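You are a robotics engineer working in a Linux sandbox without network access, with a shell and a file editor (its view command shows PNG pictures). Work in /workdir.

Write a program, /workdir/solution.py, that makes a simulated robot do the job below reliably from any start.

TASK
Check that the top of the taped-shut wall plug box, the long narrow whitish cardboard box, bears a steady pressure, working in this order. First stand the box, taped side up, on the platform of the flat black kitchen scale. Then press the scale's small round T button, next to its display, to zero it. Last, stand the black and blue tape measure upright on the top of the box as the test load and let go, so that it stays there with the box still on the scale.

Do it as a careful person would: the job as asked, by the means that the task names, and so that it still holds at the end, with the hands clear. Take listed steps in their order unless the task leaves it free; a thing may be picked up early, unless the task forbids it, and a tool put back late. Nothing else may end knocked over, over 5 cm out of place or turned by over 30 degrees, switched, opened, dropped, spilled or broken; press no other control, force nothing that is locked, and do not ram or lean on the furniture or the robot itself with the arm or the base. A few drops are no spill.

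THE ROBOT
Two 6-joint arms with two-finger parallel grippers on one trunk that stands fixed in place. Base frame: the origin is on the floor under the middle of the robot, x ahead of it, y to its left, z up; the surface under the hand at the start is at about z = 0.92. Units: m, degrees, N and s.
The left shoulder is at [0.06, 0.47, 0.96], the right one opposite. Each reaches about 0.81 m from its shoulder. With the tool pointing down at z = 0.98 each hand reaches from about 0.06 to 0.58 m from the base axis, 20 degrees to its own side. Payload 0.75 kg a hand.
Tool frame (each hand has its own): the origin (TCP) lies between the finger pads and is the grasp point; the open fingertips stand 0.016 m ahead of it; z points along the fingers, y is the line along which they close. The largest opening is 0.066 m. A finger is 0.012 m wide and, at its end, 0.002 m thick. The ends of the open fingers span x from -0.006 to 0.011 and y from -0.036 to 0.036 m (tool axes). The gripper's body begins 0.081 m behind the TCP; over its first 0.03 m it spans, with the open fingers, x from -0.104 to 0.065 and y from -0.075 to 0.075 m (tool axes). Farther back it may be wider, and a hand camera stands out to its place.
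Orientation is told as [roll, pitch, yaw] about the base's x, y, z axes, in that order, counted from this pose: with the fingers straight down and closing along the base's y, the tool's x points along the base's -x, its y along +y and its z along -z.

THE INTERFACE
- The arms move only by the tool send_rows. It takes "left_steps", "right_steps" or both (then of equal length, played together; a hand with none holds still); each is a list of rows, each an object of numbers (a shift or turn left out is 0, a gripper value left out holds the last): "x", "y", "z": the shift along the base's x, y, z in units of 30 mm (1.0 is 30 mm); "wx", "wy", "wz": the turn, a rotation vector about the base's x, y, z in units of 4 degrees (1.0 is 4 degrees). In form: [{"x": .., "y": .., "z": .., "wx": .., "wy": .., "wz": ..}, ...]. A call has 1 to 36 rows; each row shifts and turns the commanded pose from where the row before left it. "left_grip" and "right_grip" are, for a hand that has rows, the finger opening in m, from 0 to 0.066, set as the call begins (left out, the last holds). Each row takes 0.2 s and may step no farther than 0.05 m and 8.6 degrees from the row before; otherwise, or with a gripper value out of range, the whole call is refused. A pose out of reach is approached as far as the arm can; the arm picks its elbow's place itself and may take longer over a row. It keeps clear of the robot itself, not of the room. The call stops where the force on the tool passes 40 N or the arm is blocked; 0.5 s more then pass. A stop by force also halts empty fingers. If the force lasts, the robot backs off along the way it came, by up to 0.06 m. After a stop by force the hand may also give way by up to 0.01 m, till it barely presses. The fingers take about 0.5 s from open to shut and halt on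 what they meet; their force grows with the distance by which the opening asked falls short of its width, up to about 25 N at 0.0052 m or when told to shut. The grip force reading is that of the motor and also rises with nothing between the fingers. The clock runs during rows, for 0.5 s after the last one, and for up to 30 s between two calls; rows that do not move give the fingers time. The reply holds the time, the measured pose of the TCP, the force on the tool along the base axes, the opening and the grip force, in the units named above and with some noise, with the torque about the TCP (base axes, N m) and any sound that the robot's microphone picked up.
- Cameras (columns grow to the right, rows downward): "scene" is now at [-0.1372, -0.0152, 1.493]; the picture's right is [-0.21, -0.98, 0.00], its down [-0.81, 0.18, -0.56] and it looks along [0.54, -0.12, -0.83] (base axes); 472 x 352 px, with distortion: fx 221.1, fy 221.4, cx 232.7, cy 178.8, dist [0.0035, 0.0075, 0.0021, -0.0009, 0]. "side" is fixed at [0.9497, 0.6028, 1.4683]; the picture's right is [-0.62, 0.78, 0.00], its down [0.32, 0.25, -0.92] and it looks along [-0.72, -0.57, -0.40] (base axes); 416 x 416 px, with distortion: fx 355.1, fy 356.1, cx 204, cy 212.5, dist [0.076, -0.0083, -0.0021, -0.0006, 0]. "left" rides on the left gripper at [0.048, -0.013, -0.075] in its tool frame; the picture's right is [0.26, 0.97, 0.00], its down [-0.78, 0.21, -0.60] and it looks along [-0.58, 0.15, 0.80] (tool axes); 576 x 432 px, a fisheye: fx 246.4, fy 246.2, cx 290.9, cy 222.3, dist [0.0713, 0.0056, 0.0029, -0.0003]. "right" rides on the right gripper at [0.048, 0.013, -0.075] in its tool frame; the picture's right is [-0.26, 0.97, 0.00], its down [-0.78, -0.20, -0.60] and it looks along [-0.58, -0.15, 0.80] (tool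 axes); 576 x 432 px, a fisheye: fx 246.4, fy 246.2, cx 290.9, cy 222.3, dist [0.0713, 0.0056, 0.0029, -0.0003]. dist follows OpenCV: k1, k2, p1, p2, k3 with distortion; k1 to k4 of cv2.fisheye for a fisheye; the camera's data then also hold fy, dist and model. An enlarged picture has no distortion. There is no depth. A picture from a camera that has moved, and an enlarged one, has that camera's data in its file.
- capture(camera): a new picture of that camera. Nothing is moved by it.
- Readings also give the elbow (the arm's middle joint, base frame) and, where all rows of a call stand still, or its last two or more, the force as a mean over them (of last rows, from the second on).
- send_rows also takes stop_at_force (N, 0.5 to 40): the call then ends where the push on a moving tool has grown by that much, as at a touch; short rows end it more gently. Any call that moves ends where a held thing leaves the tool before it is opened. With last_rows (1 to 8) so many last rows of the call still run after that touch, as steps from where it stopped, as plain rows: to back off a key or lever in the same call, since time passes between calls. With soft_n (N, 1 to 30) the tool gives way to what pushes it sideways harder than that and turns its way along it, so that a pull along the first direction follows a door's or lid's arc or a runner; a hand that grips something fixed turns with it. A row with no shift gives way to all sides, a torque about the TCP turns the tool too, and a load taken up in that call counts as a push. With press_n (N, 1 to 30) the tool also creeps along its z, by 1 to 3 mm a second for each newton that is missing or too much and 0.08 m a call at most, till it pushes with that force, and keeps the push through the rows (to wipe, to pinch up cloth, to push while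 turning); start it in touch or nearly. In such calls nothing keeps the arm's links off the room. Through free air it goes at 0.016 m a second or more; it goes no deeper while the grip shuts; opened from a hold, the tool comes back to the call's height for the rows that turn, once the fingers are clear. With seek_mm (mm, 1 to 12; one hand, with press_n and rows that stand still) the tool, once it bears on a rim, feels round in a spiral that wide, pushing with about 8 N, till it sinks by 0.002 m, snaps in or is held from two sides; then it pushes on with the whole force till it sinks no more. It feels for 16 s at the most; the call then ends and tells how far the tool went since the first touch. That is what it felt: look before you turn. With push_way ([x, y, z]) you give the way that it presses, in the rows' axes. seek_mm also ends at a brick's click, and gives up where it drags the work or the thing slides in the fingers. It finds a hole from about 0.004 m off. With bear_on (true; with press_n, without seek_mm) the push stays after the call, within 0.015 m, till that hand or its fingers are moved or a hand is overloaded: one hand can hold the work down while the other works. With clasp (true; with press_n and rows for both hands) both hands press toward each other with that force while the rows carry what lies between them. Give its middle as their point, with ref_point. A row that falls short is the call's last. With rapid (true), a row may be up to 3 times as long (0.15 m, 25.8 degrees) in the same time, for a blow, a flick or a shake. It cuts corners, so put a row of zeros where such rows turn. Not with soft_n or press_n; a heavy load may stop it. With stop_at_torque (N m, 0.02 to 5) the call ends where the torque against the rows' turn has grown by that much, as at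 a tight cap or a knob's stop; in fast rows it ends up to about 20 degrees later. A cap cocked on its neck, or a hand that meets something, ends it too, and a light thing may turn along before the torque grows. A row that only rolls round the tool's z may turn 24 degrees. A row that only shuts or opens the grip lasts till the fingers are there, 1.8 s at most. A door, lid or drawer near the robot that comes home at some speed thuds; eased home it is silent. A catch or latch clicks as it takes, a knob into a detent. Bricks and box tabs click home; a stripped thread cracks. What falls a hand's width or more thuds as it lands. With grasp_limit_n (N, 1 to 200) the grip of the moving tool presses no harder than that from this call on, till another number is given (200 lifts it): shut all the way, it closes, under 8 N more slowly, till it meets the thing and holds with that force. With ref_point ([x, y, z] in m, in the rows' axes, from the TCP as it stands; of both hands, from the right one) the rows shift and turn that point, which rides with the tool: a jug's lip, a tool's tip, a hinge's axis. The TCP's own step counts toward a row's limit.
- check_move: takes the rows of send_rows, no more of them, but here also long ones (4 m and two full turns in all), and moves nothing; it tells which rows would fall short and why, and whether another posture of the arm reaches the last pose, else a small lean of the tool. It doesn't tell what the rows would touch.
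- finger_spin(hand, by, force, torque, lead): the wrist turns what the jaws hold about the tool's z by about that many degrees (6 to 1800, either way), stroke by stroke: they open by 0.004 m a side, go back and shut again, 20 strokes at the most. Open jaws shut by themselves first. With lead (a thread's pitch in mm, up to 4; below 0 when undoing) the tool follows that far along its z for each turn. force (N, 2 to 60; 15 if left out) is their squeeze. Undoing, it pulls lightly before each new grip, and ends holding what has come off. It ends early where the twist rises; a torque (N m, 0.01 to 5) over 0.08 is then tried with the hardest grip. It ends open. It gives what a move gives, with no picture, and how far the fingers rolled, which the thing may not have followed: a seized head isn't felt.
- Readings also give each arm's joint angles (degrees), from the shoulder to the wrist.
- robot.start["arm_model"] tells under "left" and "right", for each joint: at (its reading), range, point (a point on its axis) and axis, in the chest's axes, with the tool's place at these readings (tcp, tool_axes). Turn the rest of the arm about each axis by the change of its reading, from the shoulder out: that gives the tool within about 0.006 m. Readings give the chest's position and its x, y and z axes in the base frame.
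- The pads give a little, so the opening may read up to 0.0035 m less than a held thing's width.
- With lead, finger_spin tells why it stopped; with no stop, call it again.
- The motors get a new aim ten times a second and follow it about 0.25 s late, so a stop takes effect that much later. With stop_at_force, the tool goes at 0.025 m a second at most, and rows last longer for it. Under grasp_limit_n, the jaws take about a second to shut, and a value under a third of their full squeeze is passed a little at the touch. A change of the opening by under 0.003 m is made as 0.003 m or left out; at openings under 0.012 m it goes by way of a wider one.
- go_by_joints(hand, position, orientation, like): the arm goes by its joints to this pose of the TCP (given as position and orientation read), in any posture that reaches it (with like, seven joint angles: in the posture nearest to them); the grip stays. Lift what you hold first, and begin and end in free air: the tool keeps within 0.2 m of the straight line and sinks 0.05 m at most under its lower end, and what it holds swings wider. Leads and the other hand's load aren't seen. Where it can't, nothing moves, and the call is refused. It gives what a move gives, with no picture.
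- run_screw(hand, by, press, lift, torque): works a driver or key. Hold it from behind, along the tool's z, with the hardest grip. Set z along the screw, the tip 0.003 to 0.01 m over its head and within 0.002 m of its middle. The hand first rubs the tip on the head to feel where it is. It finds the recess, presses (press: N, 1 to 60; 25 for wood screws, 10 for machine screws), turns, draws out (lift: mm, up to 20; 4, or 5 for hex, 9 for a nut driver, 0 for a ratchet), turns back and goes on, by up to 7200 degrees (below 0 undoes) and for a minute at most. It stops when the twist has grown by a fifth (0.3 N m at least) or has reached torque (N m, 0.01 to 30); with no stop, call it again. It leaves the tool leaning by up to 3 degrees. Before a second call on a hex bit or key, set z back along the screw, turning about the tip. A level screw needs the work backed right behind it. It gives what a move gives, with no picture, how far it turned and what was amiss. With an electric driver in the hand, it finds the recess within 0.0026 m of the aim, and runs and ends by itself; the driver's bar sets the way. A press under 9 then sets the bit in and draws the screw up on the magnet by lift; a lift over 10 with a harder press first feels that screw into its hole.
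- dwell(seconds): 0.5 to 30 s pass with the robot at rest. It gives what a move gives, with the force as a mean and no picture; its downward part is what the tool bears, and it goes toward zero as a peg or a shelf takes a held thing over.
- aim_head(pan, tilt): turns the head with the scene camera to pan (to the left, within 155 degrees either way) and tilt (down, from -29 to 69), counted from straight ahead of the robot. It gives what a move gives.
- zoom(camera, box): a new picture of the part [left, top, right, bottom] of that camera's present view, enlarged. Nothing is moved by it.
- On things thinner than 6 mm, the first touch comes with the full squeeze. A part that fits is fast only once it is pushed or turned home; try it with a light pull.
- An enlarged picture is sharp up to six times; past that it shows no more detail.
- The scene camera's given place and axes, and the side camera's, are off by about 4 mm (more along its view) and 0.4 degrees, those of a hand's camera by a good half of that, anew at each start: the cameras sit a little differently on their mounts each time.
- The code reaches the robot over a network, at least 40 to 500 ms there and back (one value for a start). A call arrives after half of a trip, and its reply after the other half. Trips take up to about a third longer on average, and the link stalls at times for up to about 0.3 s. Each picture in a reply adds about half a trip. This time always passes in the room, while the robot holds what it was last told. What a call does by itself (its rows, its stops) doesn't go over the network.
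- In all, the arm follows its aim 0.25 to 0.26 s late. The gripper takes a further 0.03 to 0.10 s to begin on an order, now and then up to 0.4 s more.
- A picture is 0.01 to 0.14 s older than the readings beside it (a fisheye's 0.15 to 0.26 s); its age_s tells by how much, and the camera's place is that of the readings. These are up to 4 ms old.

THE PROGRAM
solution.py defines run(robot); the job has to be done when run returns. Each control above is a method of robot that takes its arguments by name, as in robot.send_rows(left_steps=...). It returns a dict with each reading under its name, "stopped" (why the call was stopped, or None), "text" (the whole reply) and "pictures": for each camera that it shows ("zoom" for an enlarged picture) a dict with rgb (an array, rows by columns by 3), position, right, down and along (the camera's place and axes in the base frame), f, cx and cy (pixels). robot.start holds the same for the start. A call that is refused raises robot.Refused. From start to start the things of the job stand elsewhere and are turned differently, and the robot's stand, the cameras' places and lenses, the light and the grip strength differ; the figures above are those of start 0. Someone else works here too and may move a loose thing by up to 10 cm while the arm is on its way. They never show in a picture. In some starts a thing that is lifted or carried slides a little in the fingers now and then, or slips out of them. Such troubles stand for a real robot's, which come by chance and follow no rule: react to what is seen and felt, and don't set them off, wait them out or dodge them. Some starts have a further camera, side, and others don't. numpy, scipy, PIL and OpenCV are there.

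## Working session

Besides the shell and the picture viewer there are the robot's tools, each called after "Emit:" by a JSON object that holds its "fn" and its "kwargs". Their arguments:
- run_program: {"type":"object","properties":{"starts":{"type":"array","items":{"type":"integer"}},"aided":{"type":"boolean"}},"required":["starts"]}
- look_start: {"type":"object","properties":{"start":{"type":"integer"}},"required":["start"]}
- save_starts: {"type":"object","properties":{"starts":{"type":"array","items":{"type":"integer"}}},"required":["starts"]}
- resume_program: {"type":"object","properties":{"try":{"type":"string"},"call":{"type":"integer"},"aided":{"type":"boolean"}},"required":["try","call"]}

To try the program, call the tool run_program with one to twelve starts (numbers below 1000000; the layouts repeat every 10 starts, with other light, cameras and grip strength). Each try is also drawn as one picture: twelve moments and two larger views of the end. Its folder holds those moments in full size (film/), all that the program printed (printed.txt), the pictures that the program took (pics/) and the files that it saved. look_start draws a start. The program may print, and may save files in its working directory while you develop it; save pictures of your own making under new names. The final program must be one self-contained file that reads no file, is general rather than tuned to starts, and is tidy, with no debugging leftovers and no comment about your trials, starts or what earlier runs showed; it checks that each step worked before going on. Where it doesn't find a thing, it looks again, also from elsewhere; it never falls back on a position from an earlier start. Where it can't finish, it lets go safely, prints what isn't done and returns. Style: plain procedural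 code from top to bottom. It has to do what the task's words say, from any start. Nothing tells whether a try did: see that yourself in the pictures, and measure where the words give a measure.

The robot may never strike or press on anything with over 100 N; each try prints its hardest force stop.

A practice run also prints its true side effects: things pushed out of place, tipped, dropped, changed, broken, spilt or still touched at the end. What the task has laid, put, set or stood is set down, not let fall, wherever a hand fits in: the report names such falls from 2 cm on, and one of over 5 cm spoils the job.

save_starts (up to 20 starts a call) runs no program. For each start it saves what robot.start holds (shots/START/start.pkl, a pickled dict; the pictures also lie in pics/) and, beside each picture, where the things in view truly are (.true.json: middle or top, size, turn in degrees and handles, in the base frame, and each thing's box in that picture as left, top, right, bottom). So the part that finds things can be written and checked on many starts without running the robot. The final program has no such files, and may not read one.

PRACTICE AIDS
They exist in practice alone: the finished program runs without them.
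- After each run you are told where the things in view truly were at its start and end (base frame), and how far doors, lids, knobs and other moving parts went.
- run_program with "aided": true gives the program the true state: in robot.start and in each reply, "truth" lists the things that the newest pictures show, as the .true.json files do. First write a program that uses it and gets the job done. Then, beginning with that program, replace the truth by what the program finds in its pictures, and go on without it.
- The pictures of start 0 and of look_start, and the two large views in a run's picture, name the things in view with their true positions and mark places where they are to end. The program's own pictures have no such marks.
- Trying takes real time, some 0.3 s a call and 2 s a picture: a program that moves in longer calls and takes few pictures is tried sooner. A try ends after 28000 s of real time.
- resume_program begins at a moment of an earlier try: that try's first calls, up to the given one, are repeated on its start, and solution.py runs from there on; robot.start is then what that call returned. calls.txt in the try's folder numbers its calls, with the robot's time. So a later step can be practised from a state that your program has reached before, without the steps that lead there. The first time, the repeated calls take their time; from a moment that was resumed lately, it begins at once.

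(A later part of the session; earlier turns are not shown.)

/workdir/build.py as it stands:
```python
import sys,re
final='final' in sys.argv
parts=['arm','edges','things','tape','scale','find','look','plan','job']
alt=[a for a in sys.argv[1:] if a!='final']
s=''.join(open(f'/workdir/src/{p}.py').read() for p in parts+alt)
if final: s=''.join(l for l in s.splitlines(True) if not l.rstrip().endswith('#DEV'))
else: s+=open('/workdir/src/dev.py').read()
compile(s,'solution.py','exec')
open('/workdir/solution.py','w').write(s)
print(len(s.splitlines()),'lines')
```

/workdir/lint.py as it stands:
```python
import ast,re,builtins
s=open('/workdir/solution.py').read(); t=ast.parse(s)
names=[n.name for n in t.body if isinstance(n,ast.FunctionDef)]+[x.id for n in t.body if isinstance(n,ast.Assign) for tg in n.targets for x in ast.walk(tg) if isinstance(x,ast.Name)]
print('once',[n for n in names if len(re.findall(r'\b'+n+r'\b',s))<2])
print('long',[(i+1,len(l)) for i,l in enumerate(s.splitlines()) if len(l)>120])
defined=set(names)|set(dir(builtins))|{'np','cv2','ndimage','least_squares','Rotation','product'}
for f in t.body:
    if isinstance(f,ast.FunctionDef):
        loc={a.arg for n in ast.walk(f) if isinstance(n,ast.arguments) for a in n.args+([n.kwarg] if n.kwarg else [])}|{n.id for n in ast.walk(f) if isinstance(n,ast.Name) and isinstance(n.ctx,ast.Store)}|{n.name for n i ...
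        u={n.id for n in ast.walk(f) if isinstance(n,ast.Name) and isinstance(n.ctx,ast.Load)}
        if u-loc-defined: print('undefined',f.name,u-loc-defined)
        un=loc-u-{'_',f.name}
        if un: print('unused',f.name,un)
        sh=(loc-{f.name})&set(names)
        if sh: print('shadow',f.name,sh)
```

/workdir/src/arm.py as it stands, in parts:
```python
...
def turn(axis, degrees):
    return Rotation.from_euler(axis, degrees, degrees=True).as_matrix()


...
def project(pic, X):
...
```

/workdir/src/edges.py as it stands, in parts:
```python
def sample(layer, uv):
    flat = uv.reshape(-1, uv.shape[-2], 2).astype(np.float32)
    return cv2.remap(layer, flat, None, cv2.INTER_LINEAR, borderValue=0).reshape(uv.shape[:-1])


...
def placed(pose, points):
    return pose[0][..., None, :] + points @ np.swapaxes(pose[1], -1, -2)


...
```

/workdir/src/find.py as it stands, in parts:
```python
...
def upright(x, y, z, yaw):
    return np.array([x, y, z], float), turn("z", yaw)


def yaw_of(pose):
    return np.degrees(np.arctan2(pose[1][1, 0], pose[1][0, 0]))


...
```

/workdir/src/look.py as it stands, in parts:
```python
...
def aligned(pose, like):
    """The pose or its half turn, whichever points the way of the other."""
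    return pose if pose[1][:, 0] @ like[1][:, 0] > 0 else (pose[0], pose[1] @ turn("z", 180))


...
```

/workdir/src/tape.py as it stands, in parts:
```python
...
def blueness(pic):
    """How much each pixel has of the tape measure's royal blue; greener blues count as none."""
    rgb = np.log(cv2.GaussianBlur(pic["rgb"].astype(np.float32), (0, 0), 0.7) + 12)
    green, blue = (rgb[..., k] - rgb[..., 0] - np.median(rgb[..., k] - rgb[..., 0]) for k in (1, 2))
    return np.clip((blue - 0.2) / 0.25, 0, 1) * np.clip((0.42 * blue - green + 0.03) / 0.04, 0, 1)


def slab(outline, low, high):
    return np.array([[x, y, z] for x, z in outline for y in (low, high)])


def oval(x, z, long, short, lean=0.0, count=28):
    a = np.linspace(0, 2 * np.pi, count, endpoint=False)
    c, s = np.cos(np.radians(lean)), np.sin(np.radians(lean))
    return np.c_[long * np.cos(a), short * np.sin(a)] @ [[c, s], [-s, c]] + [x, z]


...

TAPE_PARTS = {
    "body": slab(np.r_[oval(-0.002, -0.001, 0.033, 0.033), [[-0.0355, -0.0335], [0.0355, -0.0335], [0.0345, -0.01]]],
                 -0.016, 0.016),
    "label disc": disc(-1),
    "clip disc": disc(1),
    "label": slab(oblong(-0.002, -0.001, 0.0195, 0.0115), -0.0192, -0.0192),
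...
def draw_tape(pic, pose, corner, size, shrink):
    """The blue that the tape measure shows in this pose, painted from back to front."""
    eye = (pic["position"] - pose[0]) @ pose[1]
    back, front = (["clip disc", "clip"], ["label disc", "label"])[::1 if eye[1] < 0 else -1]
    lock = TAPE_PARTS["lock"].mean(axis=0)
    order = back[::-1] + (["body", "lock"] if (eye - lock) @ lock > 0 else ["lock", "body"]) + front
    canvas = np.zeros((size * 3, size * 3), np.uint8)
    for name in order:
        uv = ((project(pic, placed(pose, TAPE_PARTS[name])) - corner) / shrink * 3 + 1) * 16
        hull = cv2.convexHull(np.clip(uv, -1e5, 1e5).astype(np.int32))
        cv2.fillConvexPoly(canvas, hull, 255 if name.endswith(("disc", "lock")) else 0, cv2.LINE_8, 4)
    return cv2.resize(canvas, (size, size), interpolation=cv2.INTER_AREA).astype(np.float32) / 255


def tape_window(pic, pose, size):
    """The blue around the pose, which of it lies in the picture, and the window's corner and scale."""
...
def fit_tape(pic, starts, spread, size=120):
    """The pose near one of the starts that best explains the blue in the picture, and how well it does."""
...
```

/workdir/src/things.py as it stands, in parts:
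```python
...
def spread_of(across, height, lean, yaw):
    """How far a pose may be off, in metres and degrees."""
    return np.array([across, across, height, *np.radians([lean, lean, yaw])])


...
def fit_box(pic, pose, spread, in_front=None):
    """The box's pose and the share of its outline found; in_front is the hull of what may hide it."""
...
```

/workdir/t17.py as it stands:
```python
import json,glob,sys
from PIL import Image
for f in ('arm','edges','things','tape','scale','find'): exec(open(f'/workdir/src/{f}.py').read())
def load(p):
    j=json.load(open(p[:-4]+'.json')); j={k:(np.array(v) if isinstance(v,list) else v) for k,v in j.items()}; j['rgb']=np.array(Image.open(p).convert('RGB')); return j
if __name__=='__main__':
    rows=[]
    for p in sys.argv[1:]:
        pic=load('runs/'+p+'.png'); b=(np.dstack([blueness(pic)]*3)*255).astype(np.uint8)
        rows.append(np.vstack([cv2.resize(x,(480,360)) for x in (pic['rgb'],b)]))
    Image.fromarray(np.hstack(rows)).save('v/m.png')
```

View /workdir/v/m.png

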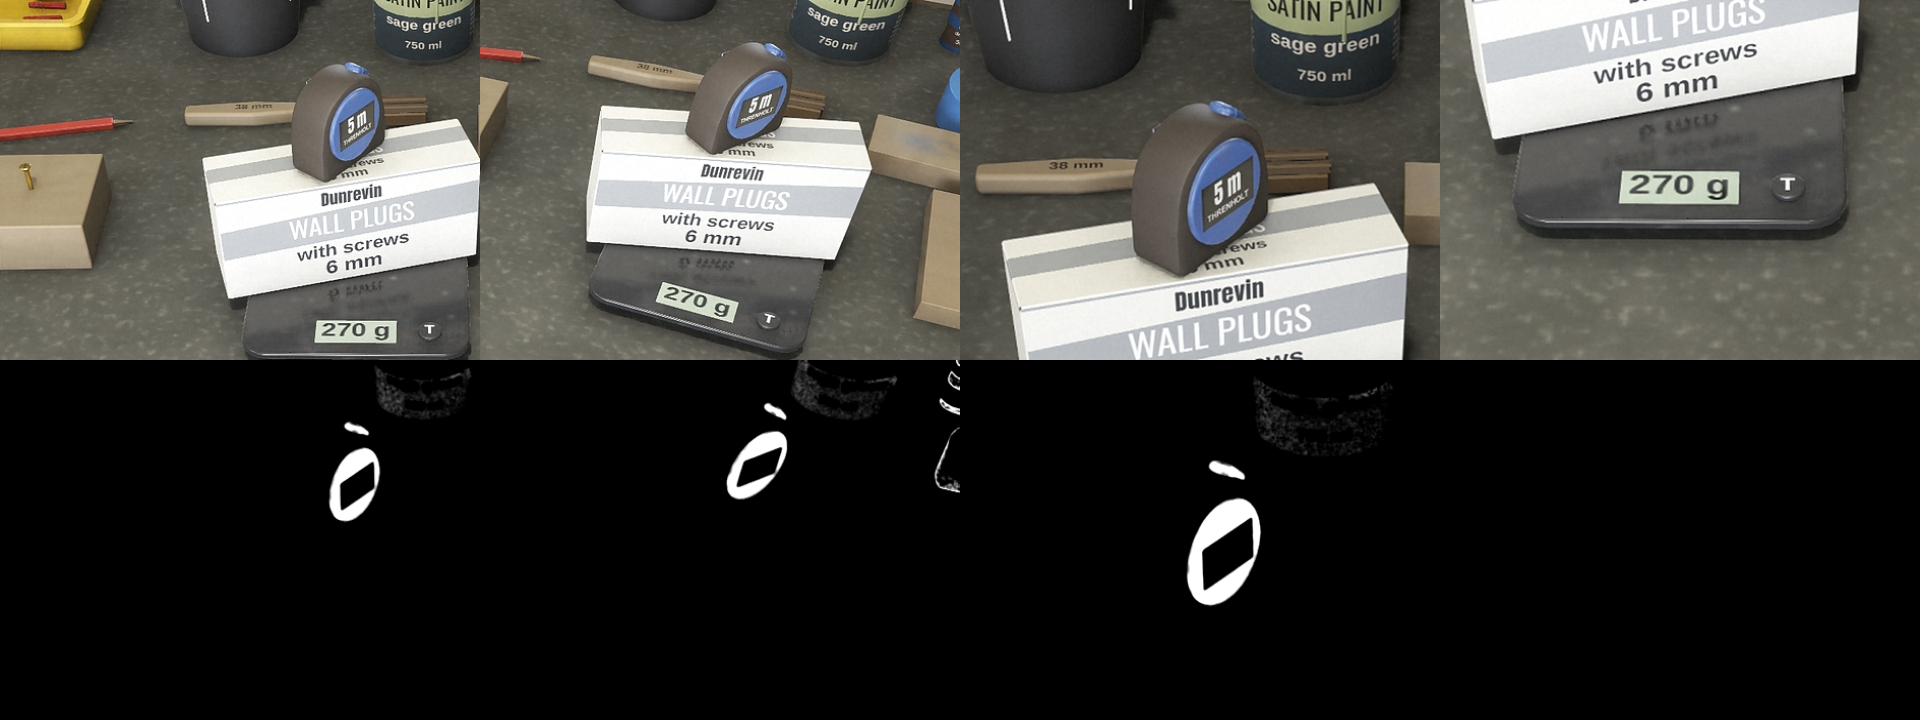

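```bash
cd /workdir && cat > t18.py <<'EOF'
from t17 import *
import pickle
from multiprocessing import Pool
old=blueness
def new(pic):
    soft = cv2.GaussianBlur(pic["rgb"].astype(np.float32), (0, 0), 0.7)
    rgb = np.log(soft + 12)
    green, blue = (rgb[..., k] - rgb[..., 0] - np.median(rgb[..., k] - rgb[..., 0]) for k in (1, 2))
    blue = np.where(soft[..., 2] > 240, np.maximum(blue, green / 0.36), blue)
    return np.clip((blue - 0.2) / 0.25, 0, 1) * np.clip((0.42 * blue - green + 0.03) / 0.04, 0, 1)
def new2(pic):
    soft = cv2.GaussianBlur(pic["rgb"].astype(np.float32), (0, 0), 0.7)
    rgb = np.log(soft + 12)
    green, blue = (rgb[..., k] - rgb[..., 0] - np.median(rgb[..., k] - rgb[..., 0]) for k in (1, 2))
    blue = np.where(soft[..., 2] > 240, np.maximum(blue, green / 0.36), blue)
    full = np.interp(soft[..., 0], (100, 220), (0.25, 0.08)).astype(np.float32)
    return np.clip((blue - 0.2) / full, 0, 1) * np.clip((0.42 * blue - green + 0.03) / 0.04, 0, 1)
K=[]
for d in sorted(glob.glob('runs/01[234]_*')):
    try: K+=[(d[5:],k) for k in pickle.load(open(d+'/kept.pkl','rb')) if k['kind']=='tape']
    except Exception as e: print(d,e)
for n in (119,135,138,154,157,173,176,179):
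    pic=load(f'runs/015_start100/pics/{n}_right.png')
    K.append(('015_100',dict(n=n,pic=pic,guess=upright(0.3,-0.288,0.9535,4),spread=spread_of(0.014,0.012,3,3),share=0,pose=None)))
def job(i):
    global blueness
    import t17
    d,k=K[i]; out=[]
    for f in (old,new,new2):
        t17.blueness=f
        g=k['guess']; out.append(t17.fit_tape(k['pic'],[g,(g[0],g[1]@turn('z',180))],k['spread']))
    return out
if __name__=='__main__':
    with Pool(2) as P: R=P.map(job,range(len(K)))
    M=np.array([[o[1] for o in r] for r in R]); print(len(M),'mean',M.mean(0).round(3),'p10',np.percentile(M,10,axis=0).round(3),'min',M.min(0).round(3))
    for (d,k),r in zip(K,R):
        sh=[np.round(((o[0][0]-r[0][0][0])@r[0][0][1])*1e3,1).tolist() for o in r[1:]]
        if min(o[1] for o in r)<0.82 or np.abs(sh).max()>1.5: print(d,k['n'],[round(o[1],2) for o in r],sh)
EOF
time python3 t18.py; python3 - <<'EOF'
from t17 import *
for n,g in ((238,upright(0.589,0.062,0.983,-70)),(244,upright(0.589,0.062,0.983,-70))):
    pic=load(f'runs/015_start316/pics/{n}_zoom.png')
    for yaw in (-50,-60,-70,-75):
        g=upright(0.589,0.062,0.983,yaw)
        pose,share=fit_box(pic,g,spread_of(0.012,0.006,0.6,6)); print(n,yaw,pose[0].round(3),round(yaw_of(pose),1),round(share,2))
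EOF
```

```text
135 mean [0.893 0.904 0.909] p10 [0.769 0.802 0.812] min [0.581 0.72  0.7  ]
012_start2 108 [0.92, 0.93, 0.95] [[-1.2, 0.1, 0.6], [-1.7, 0.3, 0.9]]
012_start3 148 [0.95, 0.95, 0.94] [[0.0, 0.0, 0.0], [-2.1, 0.1, 0.8]]
012_start3 151 [0.75, 0.75, 0.74] [[0.0, 0.0, 0.0], [-1.2, 0.2, 0.6]]
012_start3 154 [0.75, 0.75, 0.73] [[0.0, 0.0, 0.0], [-2.6, 0.0, -0.2]]
012_start3 179 [0.8, 0.8, 0.79] [[0.0, 0.0, 0.0], [0.5, -0.1, -0.1]]
012_start3 182 [0.76, 0.76, 0.75] [[0.0, 0.0, 0.0], [0.2, -0.0, -0.6]]
012_start6 104 [0.9, 0.9, 0.9] [[0.0, 0.0, 0.0], [1.9, -0.0, -1.5]]
012_start7 120 [0.88, 0.9, 0.91] [[-1.4, 0.0, 0.8], [-1.7, -0.0, 0.9]]
012_start9 106 [0.8, 0.8, 0.82] [[0.0, 0.0, 0.0], [-0.6, 0.2, -0.1]]
013_start23 104 [0.96, 0.96, 0.97] [[2.0, 0.0, -0.8], [0.2, 0.0, -0.0]]
013_start23 110 [0.81, 0.81, 0.81] [[0.0, 0.0, 0.0], [0.5, -0.1, -0.4]]
013_start26 154 [0.75, 0.75, 0.75] [[0.0, -0.0, -0.0], [0.1, 0.1, 0.7]]
013_start29 107 [0.74, 0.74, 0.75] [[0.0, 0.0, 0.0], [-0.6, 0.2, -0.0]]
013_start29 110 [0.72, 0.72, 0.73] [[0.0, 0.0, 0.0], [-0.8, 0.2, 0.2]]
013_start37 106 [0.94, 0.94, 0.7] [[0.0, 0.0, 0.0], [6.5, -6.5, -1.4]]
014_start62 129 [0.95, 0.95, 0.95] [[0.0, 0.0, 0.0], [-2.6, 0.1, 1.4]]
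014_start62 135 [0.79, 0.79, 0.81] [[0.0, 0.0, 0.0], [-0.0, 0.2, 0.1]]
014_start63 117 [0.81, 0.81, 0.81] [[0.0, 0.0, 0.0], [0.8, -0.0, -0.4]]
014_start66 114 [0.9, 0.9, 0.89] [[0.0, 0.0, 0.0], [1.6, -0.0, -1.3]]
014_start66 159 [0.82, 0.82, 0.82] [[-0.0, 0.0, 0.0], [-0.7, 0.1, 0.3]]
014_start69 116 [0.76, 0.76, 0.76] [[0.0, 0.0, 0.0], [0.3, -0.1, 0.2]]
014_start69 119 [0.79, 0.79, 0.79] [[0.0, 0.0, 0.0], [1.3, -0.1, -0.9]]
014_start71 101 [0.86, 0.86, 0.86] [[0.0, 0.0, 0.0], [-5.2, 5.3, 3.0]]
014_start71 104 [0.79, 0.79, 0.8] [[0.0, 0.0, 0.0], [-0.2, -0.2, 0.5]]
014_start76 114 [0.8, 0.8, 0.81] [[0.0, 0.0, 0.0], [0.1, -0.1, -0.0]]
014_start76 147 [0.94, 0.94, 0.94] [[0.0, 0.0, 0.0], [2.2, 0.2, -1.0]]
014_start76 153 [0.78, 0.78, 0.77] [[-0.1, -0.0, -0.3], [-0.8, -0.0, -0.1]]
015_100 119 [0.58, 0.84, 0.88] [[-4.4, 0.8, 4.0], [-5.6, 1.0, 4.5]]
015_100 138 [0.59, 0.79, 0.86] [[0.7, 0.3, -0.2], [-2.6, 0.6, 1.3]]
015_100 154 [0.67, 0.85, 0.91] [[-0.7, 0.3, 1.0], [-1.9, 0.4, 1.7]]
015_100 157 [0.62, 0.82, 0.88] [[-0.4, -0.0, 0.1], [-1.3, 0.2, 0.7]]
015_100 173 [0.7, 0.85, 0.91] [[-0.1, 0.1, 0.5], [-2.0, 0.4, 2.2]]
015_100 176 [0.66, 0.84, 0.89] [[-1.4, 0.4, 1.0], [-2.1, 0.5, 1.4]]
015_100 179 [0.66, 0.82, 0.88] [[-1.0, 0.2, 0.8], [-1.7, 0.2, 1.4]]
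238 -50 [0.59  0.057 0.979] -73.8 0.82
238 -60 [0.59  0.057 0.979] -73.9 0.82
238 -70 [0.59  0.057 0.979] -73.9 0.82
238 -75 [0.587 0.057 0.981] -75.5 0.66
244 -50 [0.59  0.056 0.978] -74.0 0.84
244 -60 [0.59  0.056 0.978] -74.0 0.84
244 -70 [0.59  0.056 0.978] -74.0 0.84
244 -75 [0.59  0.056 0.978] -74.0 0.83
real	1m43.747s
user	3m23.015s
sys	0m1.896s
```

```bash
cd /workdir && python3 - <<'EOF'
p='src/tape.py'; s=open(p).read()
a=s.index('    rgb = np.log(cv2.GaussianBlur(pic["rgb"]'); b=s.index('    return np.clip((blue - 0.2)')
s=s[:a]+'''    soft = cv2.GaussianBlur(pic["rgb"].astype(np.float32), (0, 0), 0.7)
    rgb, clipped = np.log(soft + 12), soft[..., 2] > 240
    green, blue = (rgb[..., k] - rgb[..., 0] - np.median(rgb[..., k] - rgb[..., 0]) for k in (1, 2))
    blue = np.where(clipped, np.maximum(blue, green / 0.36), blue)
'''+s[b:]
open(p,'w').write(s)
EOF
cat > t19.py <<'EOF'
from t17 import *
import pickle
cols=[]
for a in sys.argv[1:]:
    d,n=a.split(':'); k=[k for k in pickle.load(open(f'runs/{d}/kept.pkl','rb')) if k['n']==int(n)][0]
    pic,pose=k['pic'],k['pose']; seen,valid,corner,shrink=tape_window(pic,pose,240)
    grid=np.stack(np.meshgrid(np.arange(240),np.arange(240)),-1)*shrink+corner
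    rgb=np.dstack([sample(pic['rgb'][...,c].astype(np.float32),grid) for c in range(3)])
    dr=draw_tape(pic,pose,corner,240,shrink)
    cols.append(np.vstack([cv2.resize(x.astype(np.uint8),(330,330)) for x in (rgb,np.dstack([dr,seen,seen])*255)]))
Image.fromarray(np.hstack(cols)).save('v/m.png')
EOF
python3 t19.py 013_start29:110 012_start3:154 013_start26:154 014_start69:116 014_start76:153
```

```text
(no output)
```

View /workdir/v/m.png

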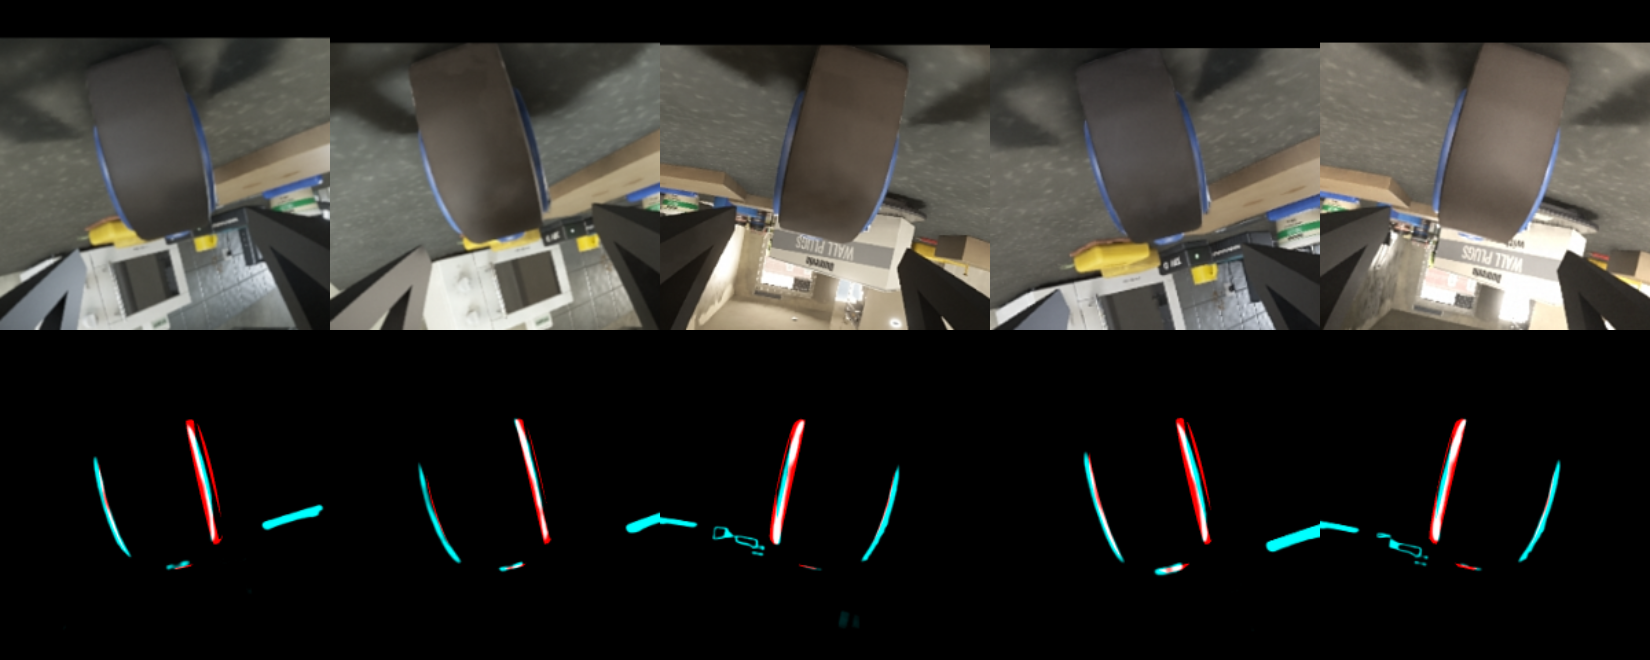

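```bash
cd /workdir && cat > t20.py <<'EOF'
from t17 import *
import t17,pickle
from multiprocessing import Pool
K=[]
for d in sorted(glob.glob('runs/01[234]_*')):
    K+=[(d[5:],k) for k in pickle.load(open(d+'/kept.pkl','rb')) if k['kind']=='tape']
K=K[::int(sys.argv[1])]
def draw2(pic, pose, corner, size, shrink):
    P=t17.TAPE_PARTS
    eye = (pic["position"] - pose[0]) @ pose[1]
    lock = P["lock"].mean(axis=0)
    order = ["body", "lock"] if (eye - lock) @ lock > 0 else ["lock", "body"]
    for side, names in ((-1, ["label disc", "label"]), (1, ["clip disc", "clip"])):
        order = order + names if side * eye[1] > 0.0176 else names[::-1] + order
    canvas = np.zeros((size * 3, size * 3), np.uint8)
    for name in order:
        uv = ((project(pic, placed(pose, P[name])) - corner) / shrink * 3 + 1) * 16
        hull = cv2.convexHull(np.clip(uv, -1e5, 1e5).astype(np.int32))
        cv2.fillConvexPoly(canvas, hull, 255 if name.endswith(("disc", "lock")) else 0, cv2.LINE_8, 4)
    return cv2.resize(canvas, (size, size), interpolation=cv2.INTER_AREA).astype(np.float32) / 255
old=t17.draw_tape; body0=TAPE_PARTS['body']
O=np.r_[oval(-0.002, -0.001, 0.033, 0.033), [[-0.0355, -0.0335], [0.0355, -0.0335], [0.0345, -0.01]]]
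def body(w,k): return np.r_[slab(O,-w,w),slab(O*k,-0.016,0.016)]
V=[(old,body0),(draw2,body0),(draw2,body(0.0145,0.95)),(draw2,body(0.0135,0.92)),(draw2,body(0.0125,0.88))]
def job(i):
    d,k=K[i]; out=[]
    for f,b in V:
        t17.draw_tape=f; t17.TAPE_PARTS['body']=b
        g=k['guess']; out.append(t17.fit_tape(k['pic'],[g,(g[0],g[1]@turn('z',180))],k['spread']))
    return out
if __name__=='__main__':
    with Pool(2) as P: R=P.map(job,range(len(K)))
    M=np.array([[o[1] for o in r] for r in R]); print(len(M),'mean',M.mean(0).round(3),'p10',np.percentile(M,10,axis=0).round(3),'min',M.min(0).round(3))
    S=np.array([[(o[0][0]-r[0][0][0])@aligned(r[0][0],k['guess'])[1]*1e3 for o in r] for (d,k),r in zip(K,R)]) if 0 else np.array([[(o[0][0]-r[0][0][0])@k['guess'][1]*1e3 for o in r] for (d,k),r in zip(K,R)])
    print('shift rms',np.sqrt((S**2).mean(0)).round(1).tolist(),'max',np.abs(S).max(0).round(1).tolist())
    C=[i for i,(d,k) in enumerate(K) if k['spread'][0]<0.005]
    print('step between looks rms',[np.sqrt(np.mean([((R[i][v][0][0]-R[i-1][v][0][0])@K[i][1]['guess'][1]*1e3)**2 for i in C],axis=0)).round(1).tolist() for v in range(len(V))])
EOF
time python3 t20.py 1
```

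```text
127 mean [0.908 0.945 0.953 0.953 0.949] p10 [0.802 0.894 0.914 0.919 0.919] min [0.72  0.829 0.819 0.813 0.793]
shift rms [[0.0, 0.0, 0.0], [2.2, 1.6, 1.1], [1.9, 1.5, 1.1], [1.8, 1.5, 1.0], [1.6, 1.5, 0.9]] max [[0.0, 0.0, 0.0], [8.1, 3.0, 3.9], [6.6, 2.9, 3.7], [6.8, 2.8, 3.2], [5.6, 2.7, 3.3]]
step between looks rms [[1.2, 2.3, 1.0], [1.7, 1.6, 1.0], [1.6, 1.6, 1.1], [1.4, 1.6, 1.1], [1.4, 1.5, 1.1]]
real	2m23.721s
user	4m42.175s
sys	0m2.438s
```

```bash
cd /workdir && python3 - <<'EOF'
p='src/tape.py'; s=open(p).read()
a=s.index('TAPE_PARTS = {'); b=s.index('    "label disc"')
s=s[:a]+'''TAPE_OUTLINE = np.r_[oval(-0.002, -0.001, 0.033, 0.033), [[-0.0355, -0.0335], [0.0355, -0.0335], [0.0345, -0.01]]]
TAPE_PARTS = {
    "body": np.r_[slab(TAPE_OUTLINE, -0.014, 0.014), slab(0.935 * TAPE_OUTLINE, -0.016, 0.016)],
'''+s[b:]
a=s.index('    back, front = '); b=s.index('    canvas = np.zeros')
s=s[:a]+'''    lock = TAPE_PARTS["lock"].mean(axis=0)
    order = ["body", "lock"] if (eye - lock) @ lock > 0 else ["lock", "body"]
    for side, names in ((-1, ["label disc", "label"]), (1, ["clip disc", "clip"])):
        order = order + names if side * eye[1] > 0.0176 else names[::-1] + order
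'''+s[b:]
open(p,'w').write(s)
EOF
python3 build.py final && python3 lint.py && python3 build.py
```

```text
1009 lines
once ['run']
long []
unused panel_edges {'eye', 'pose'}
unused scale_edges {'eye', 'pose'}
1063 lines
```

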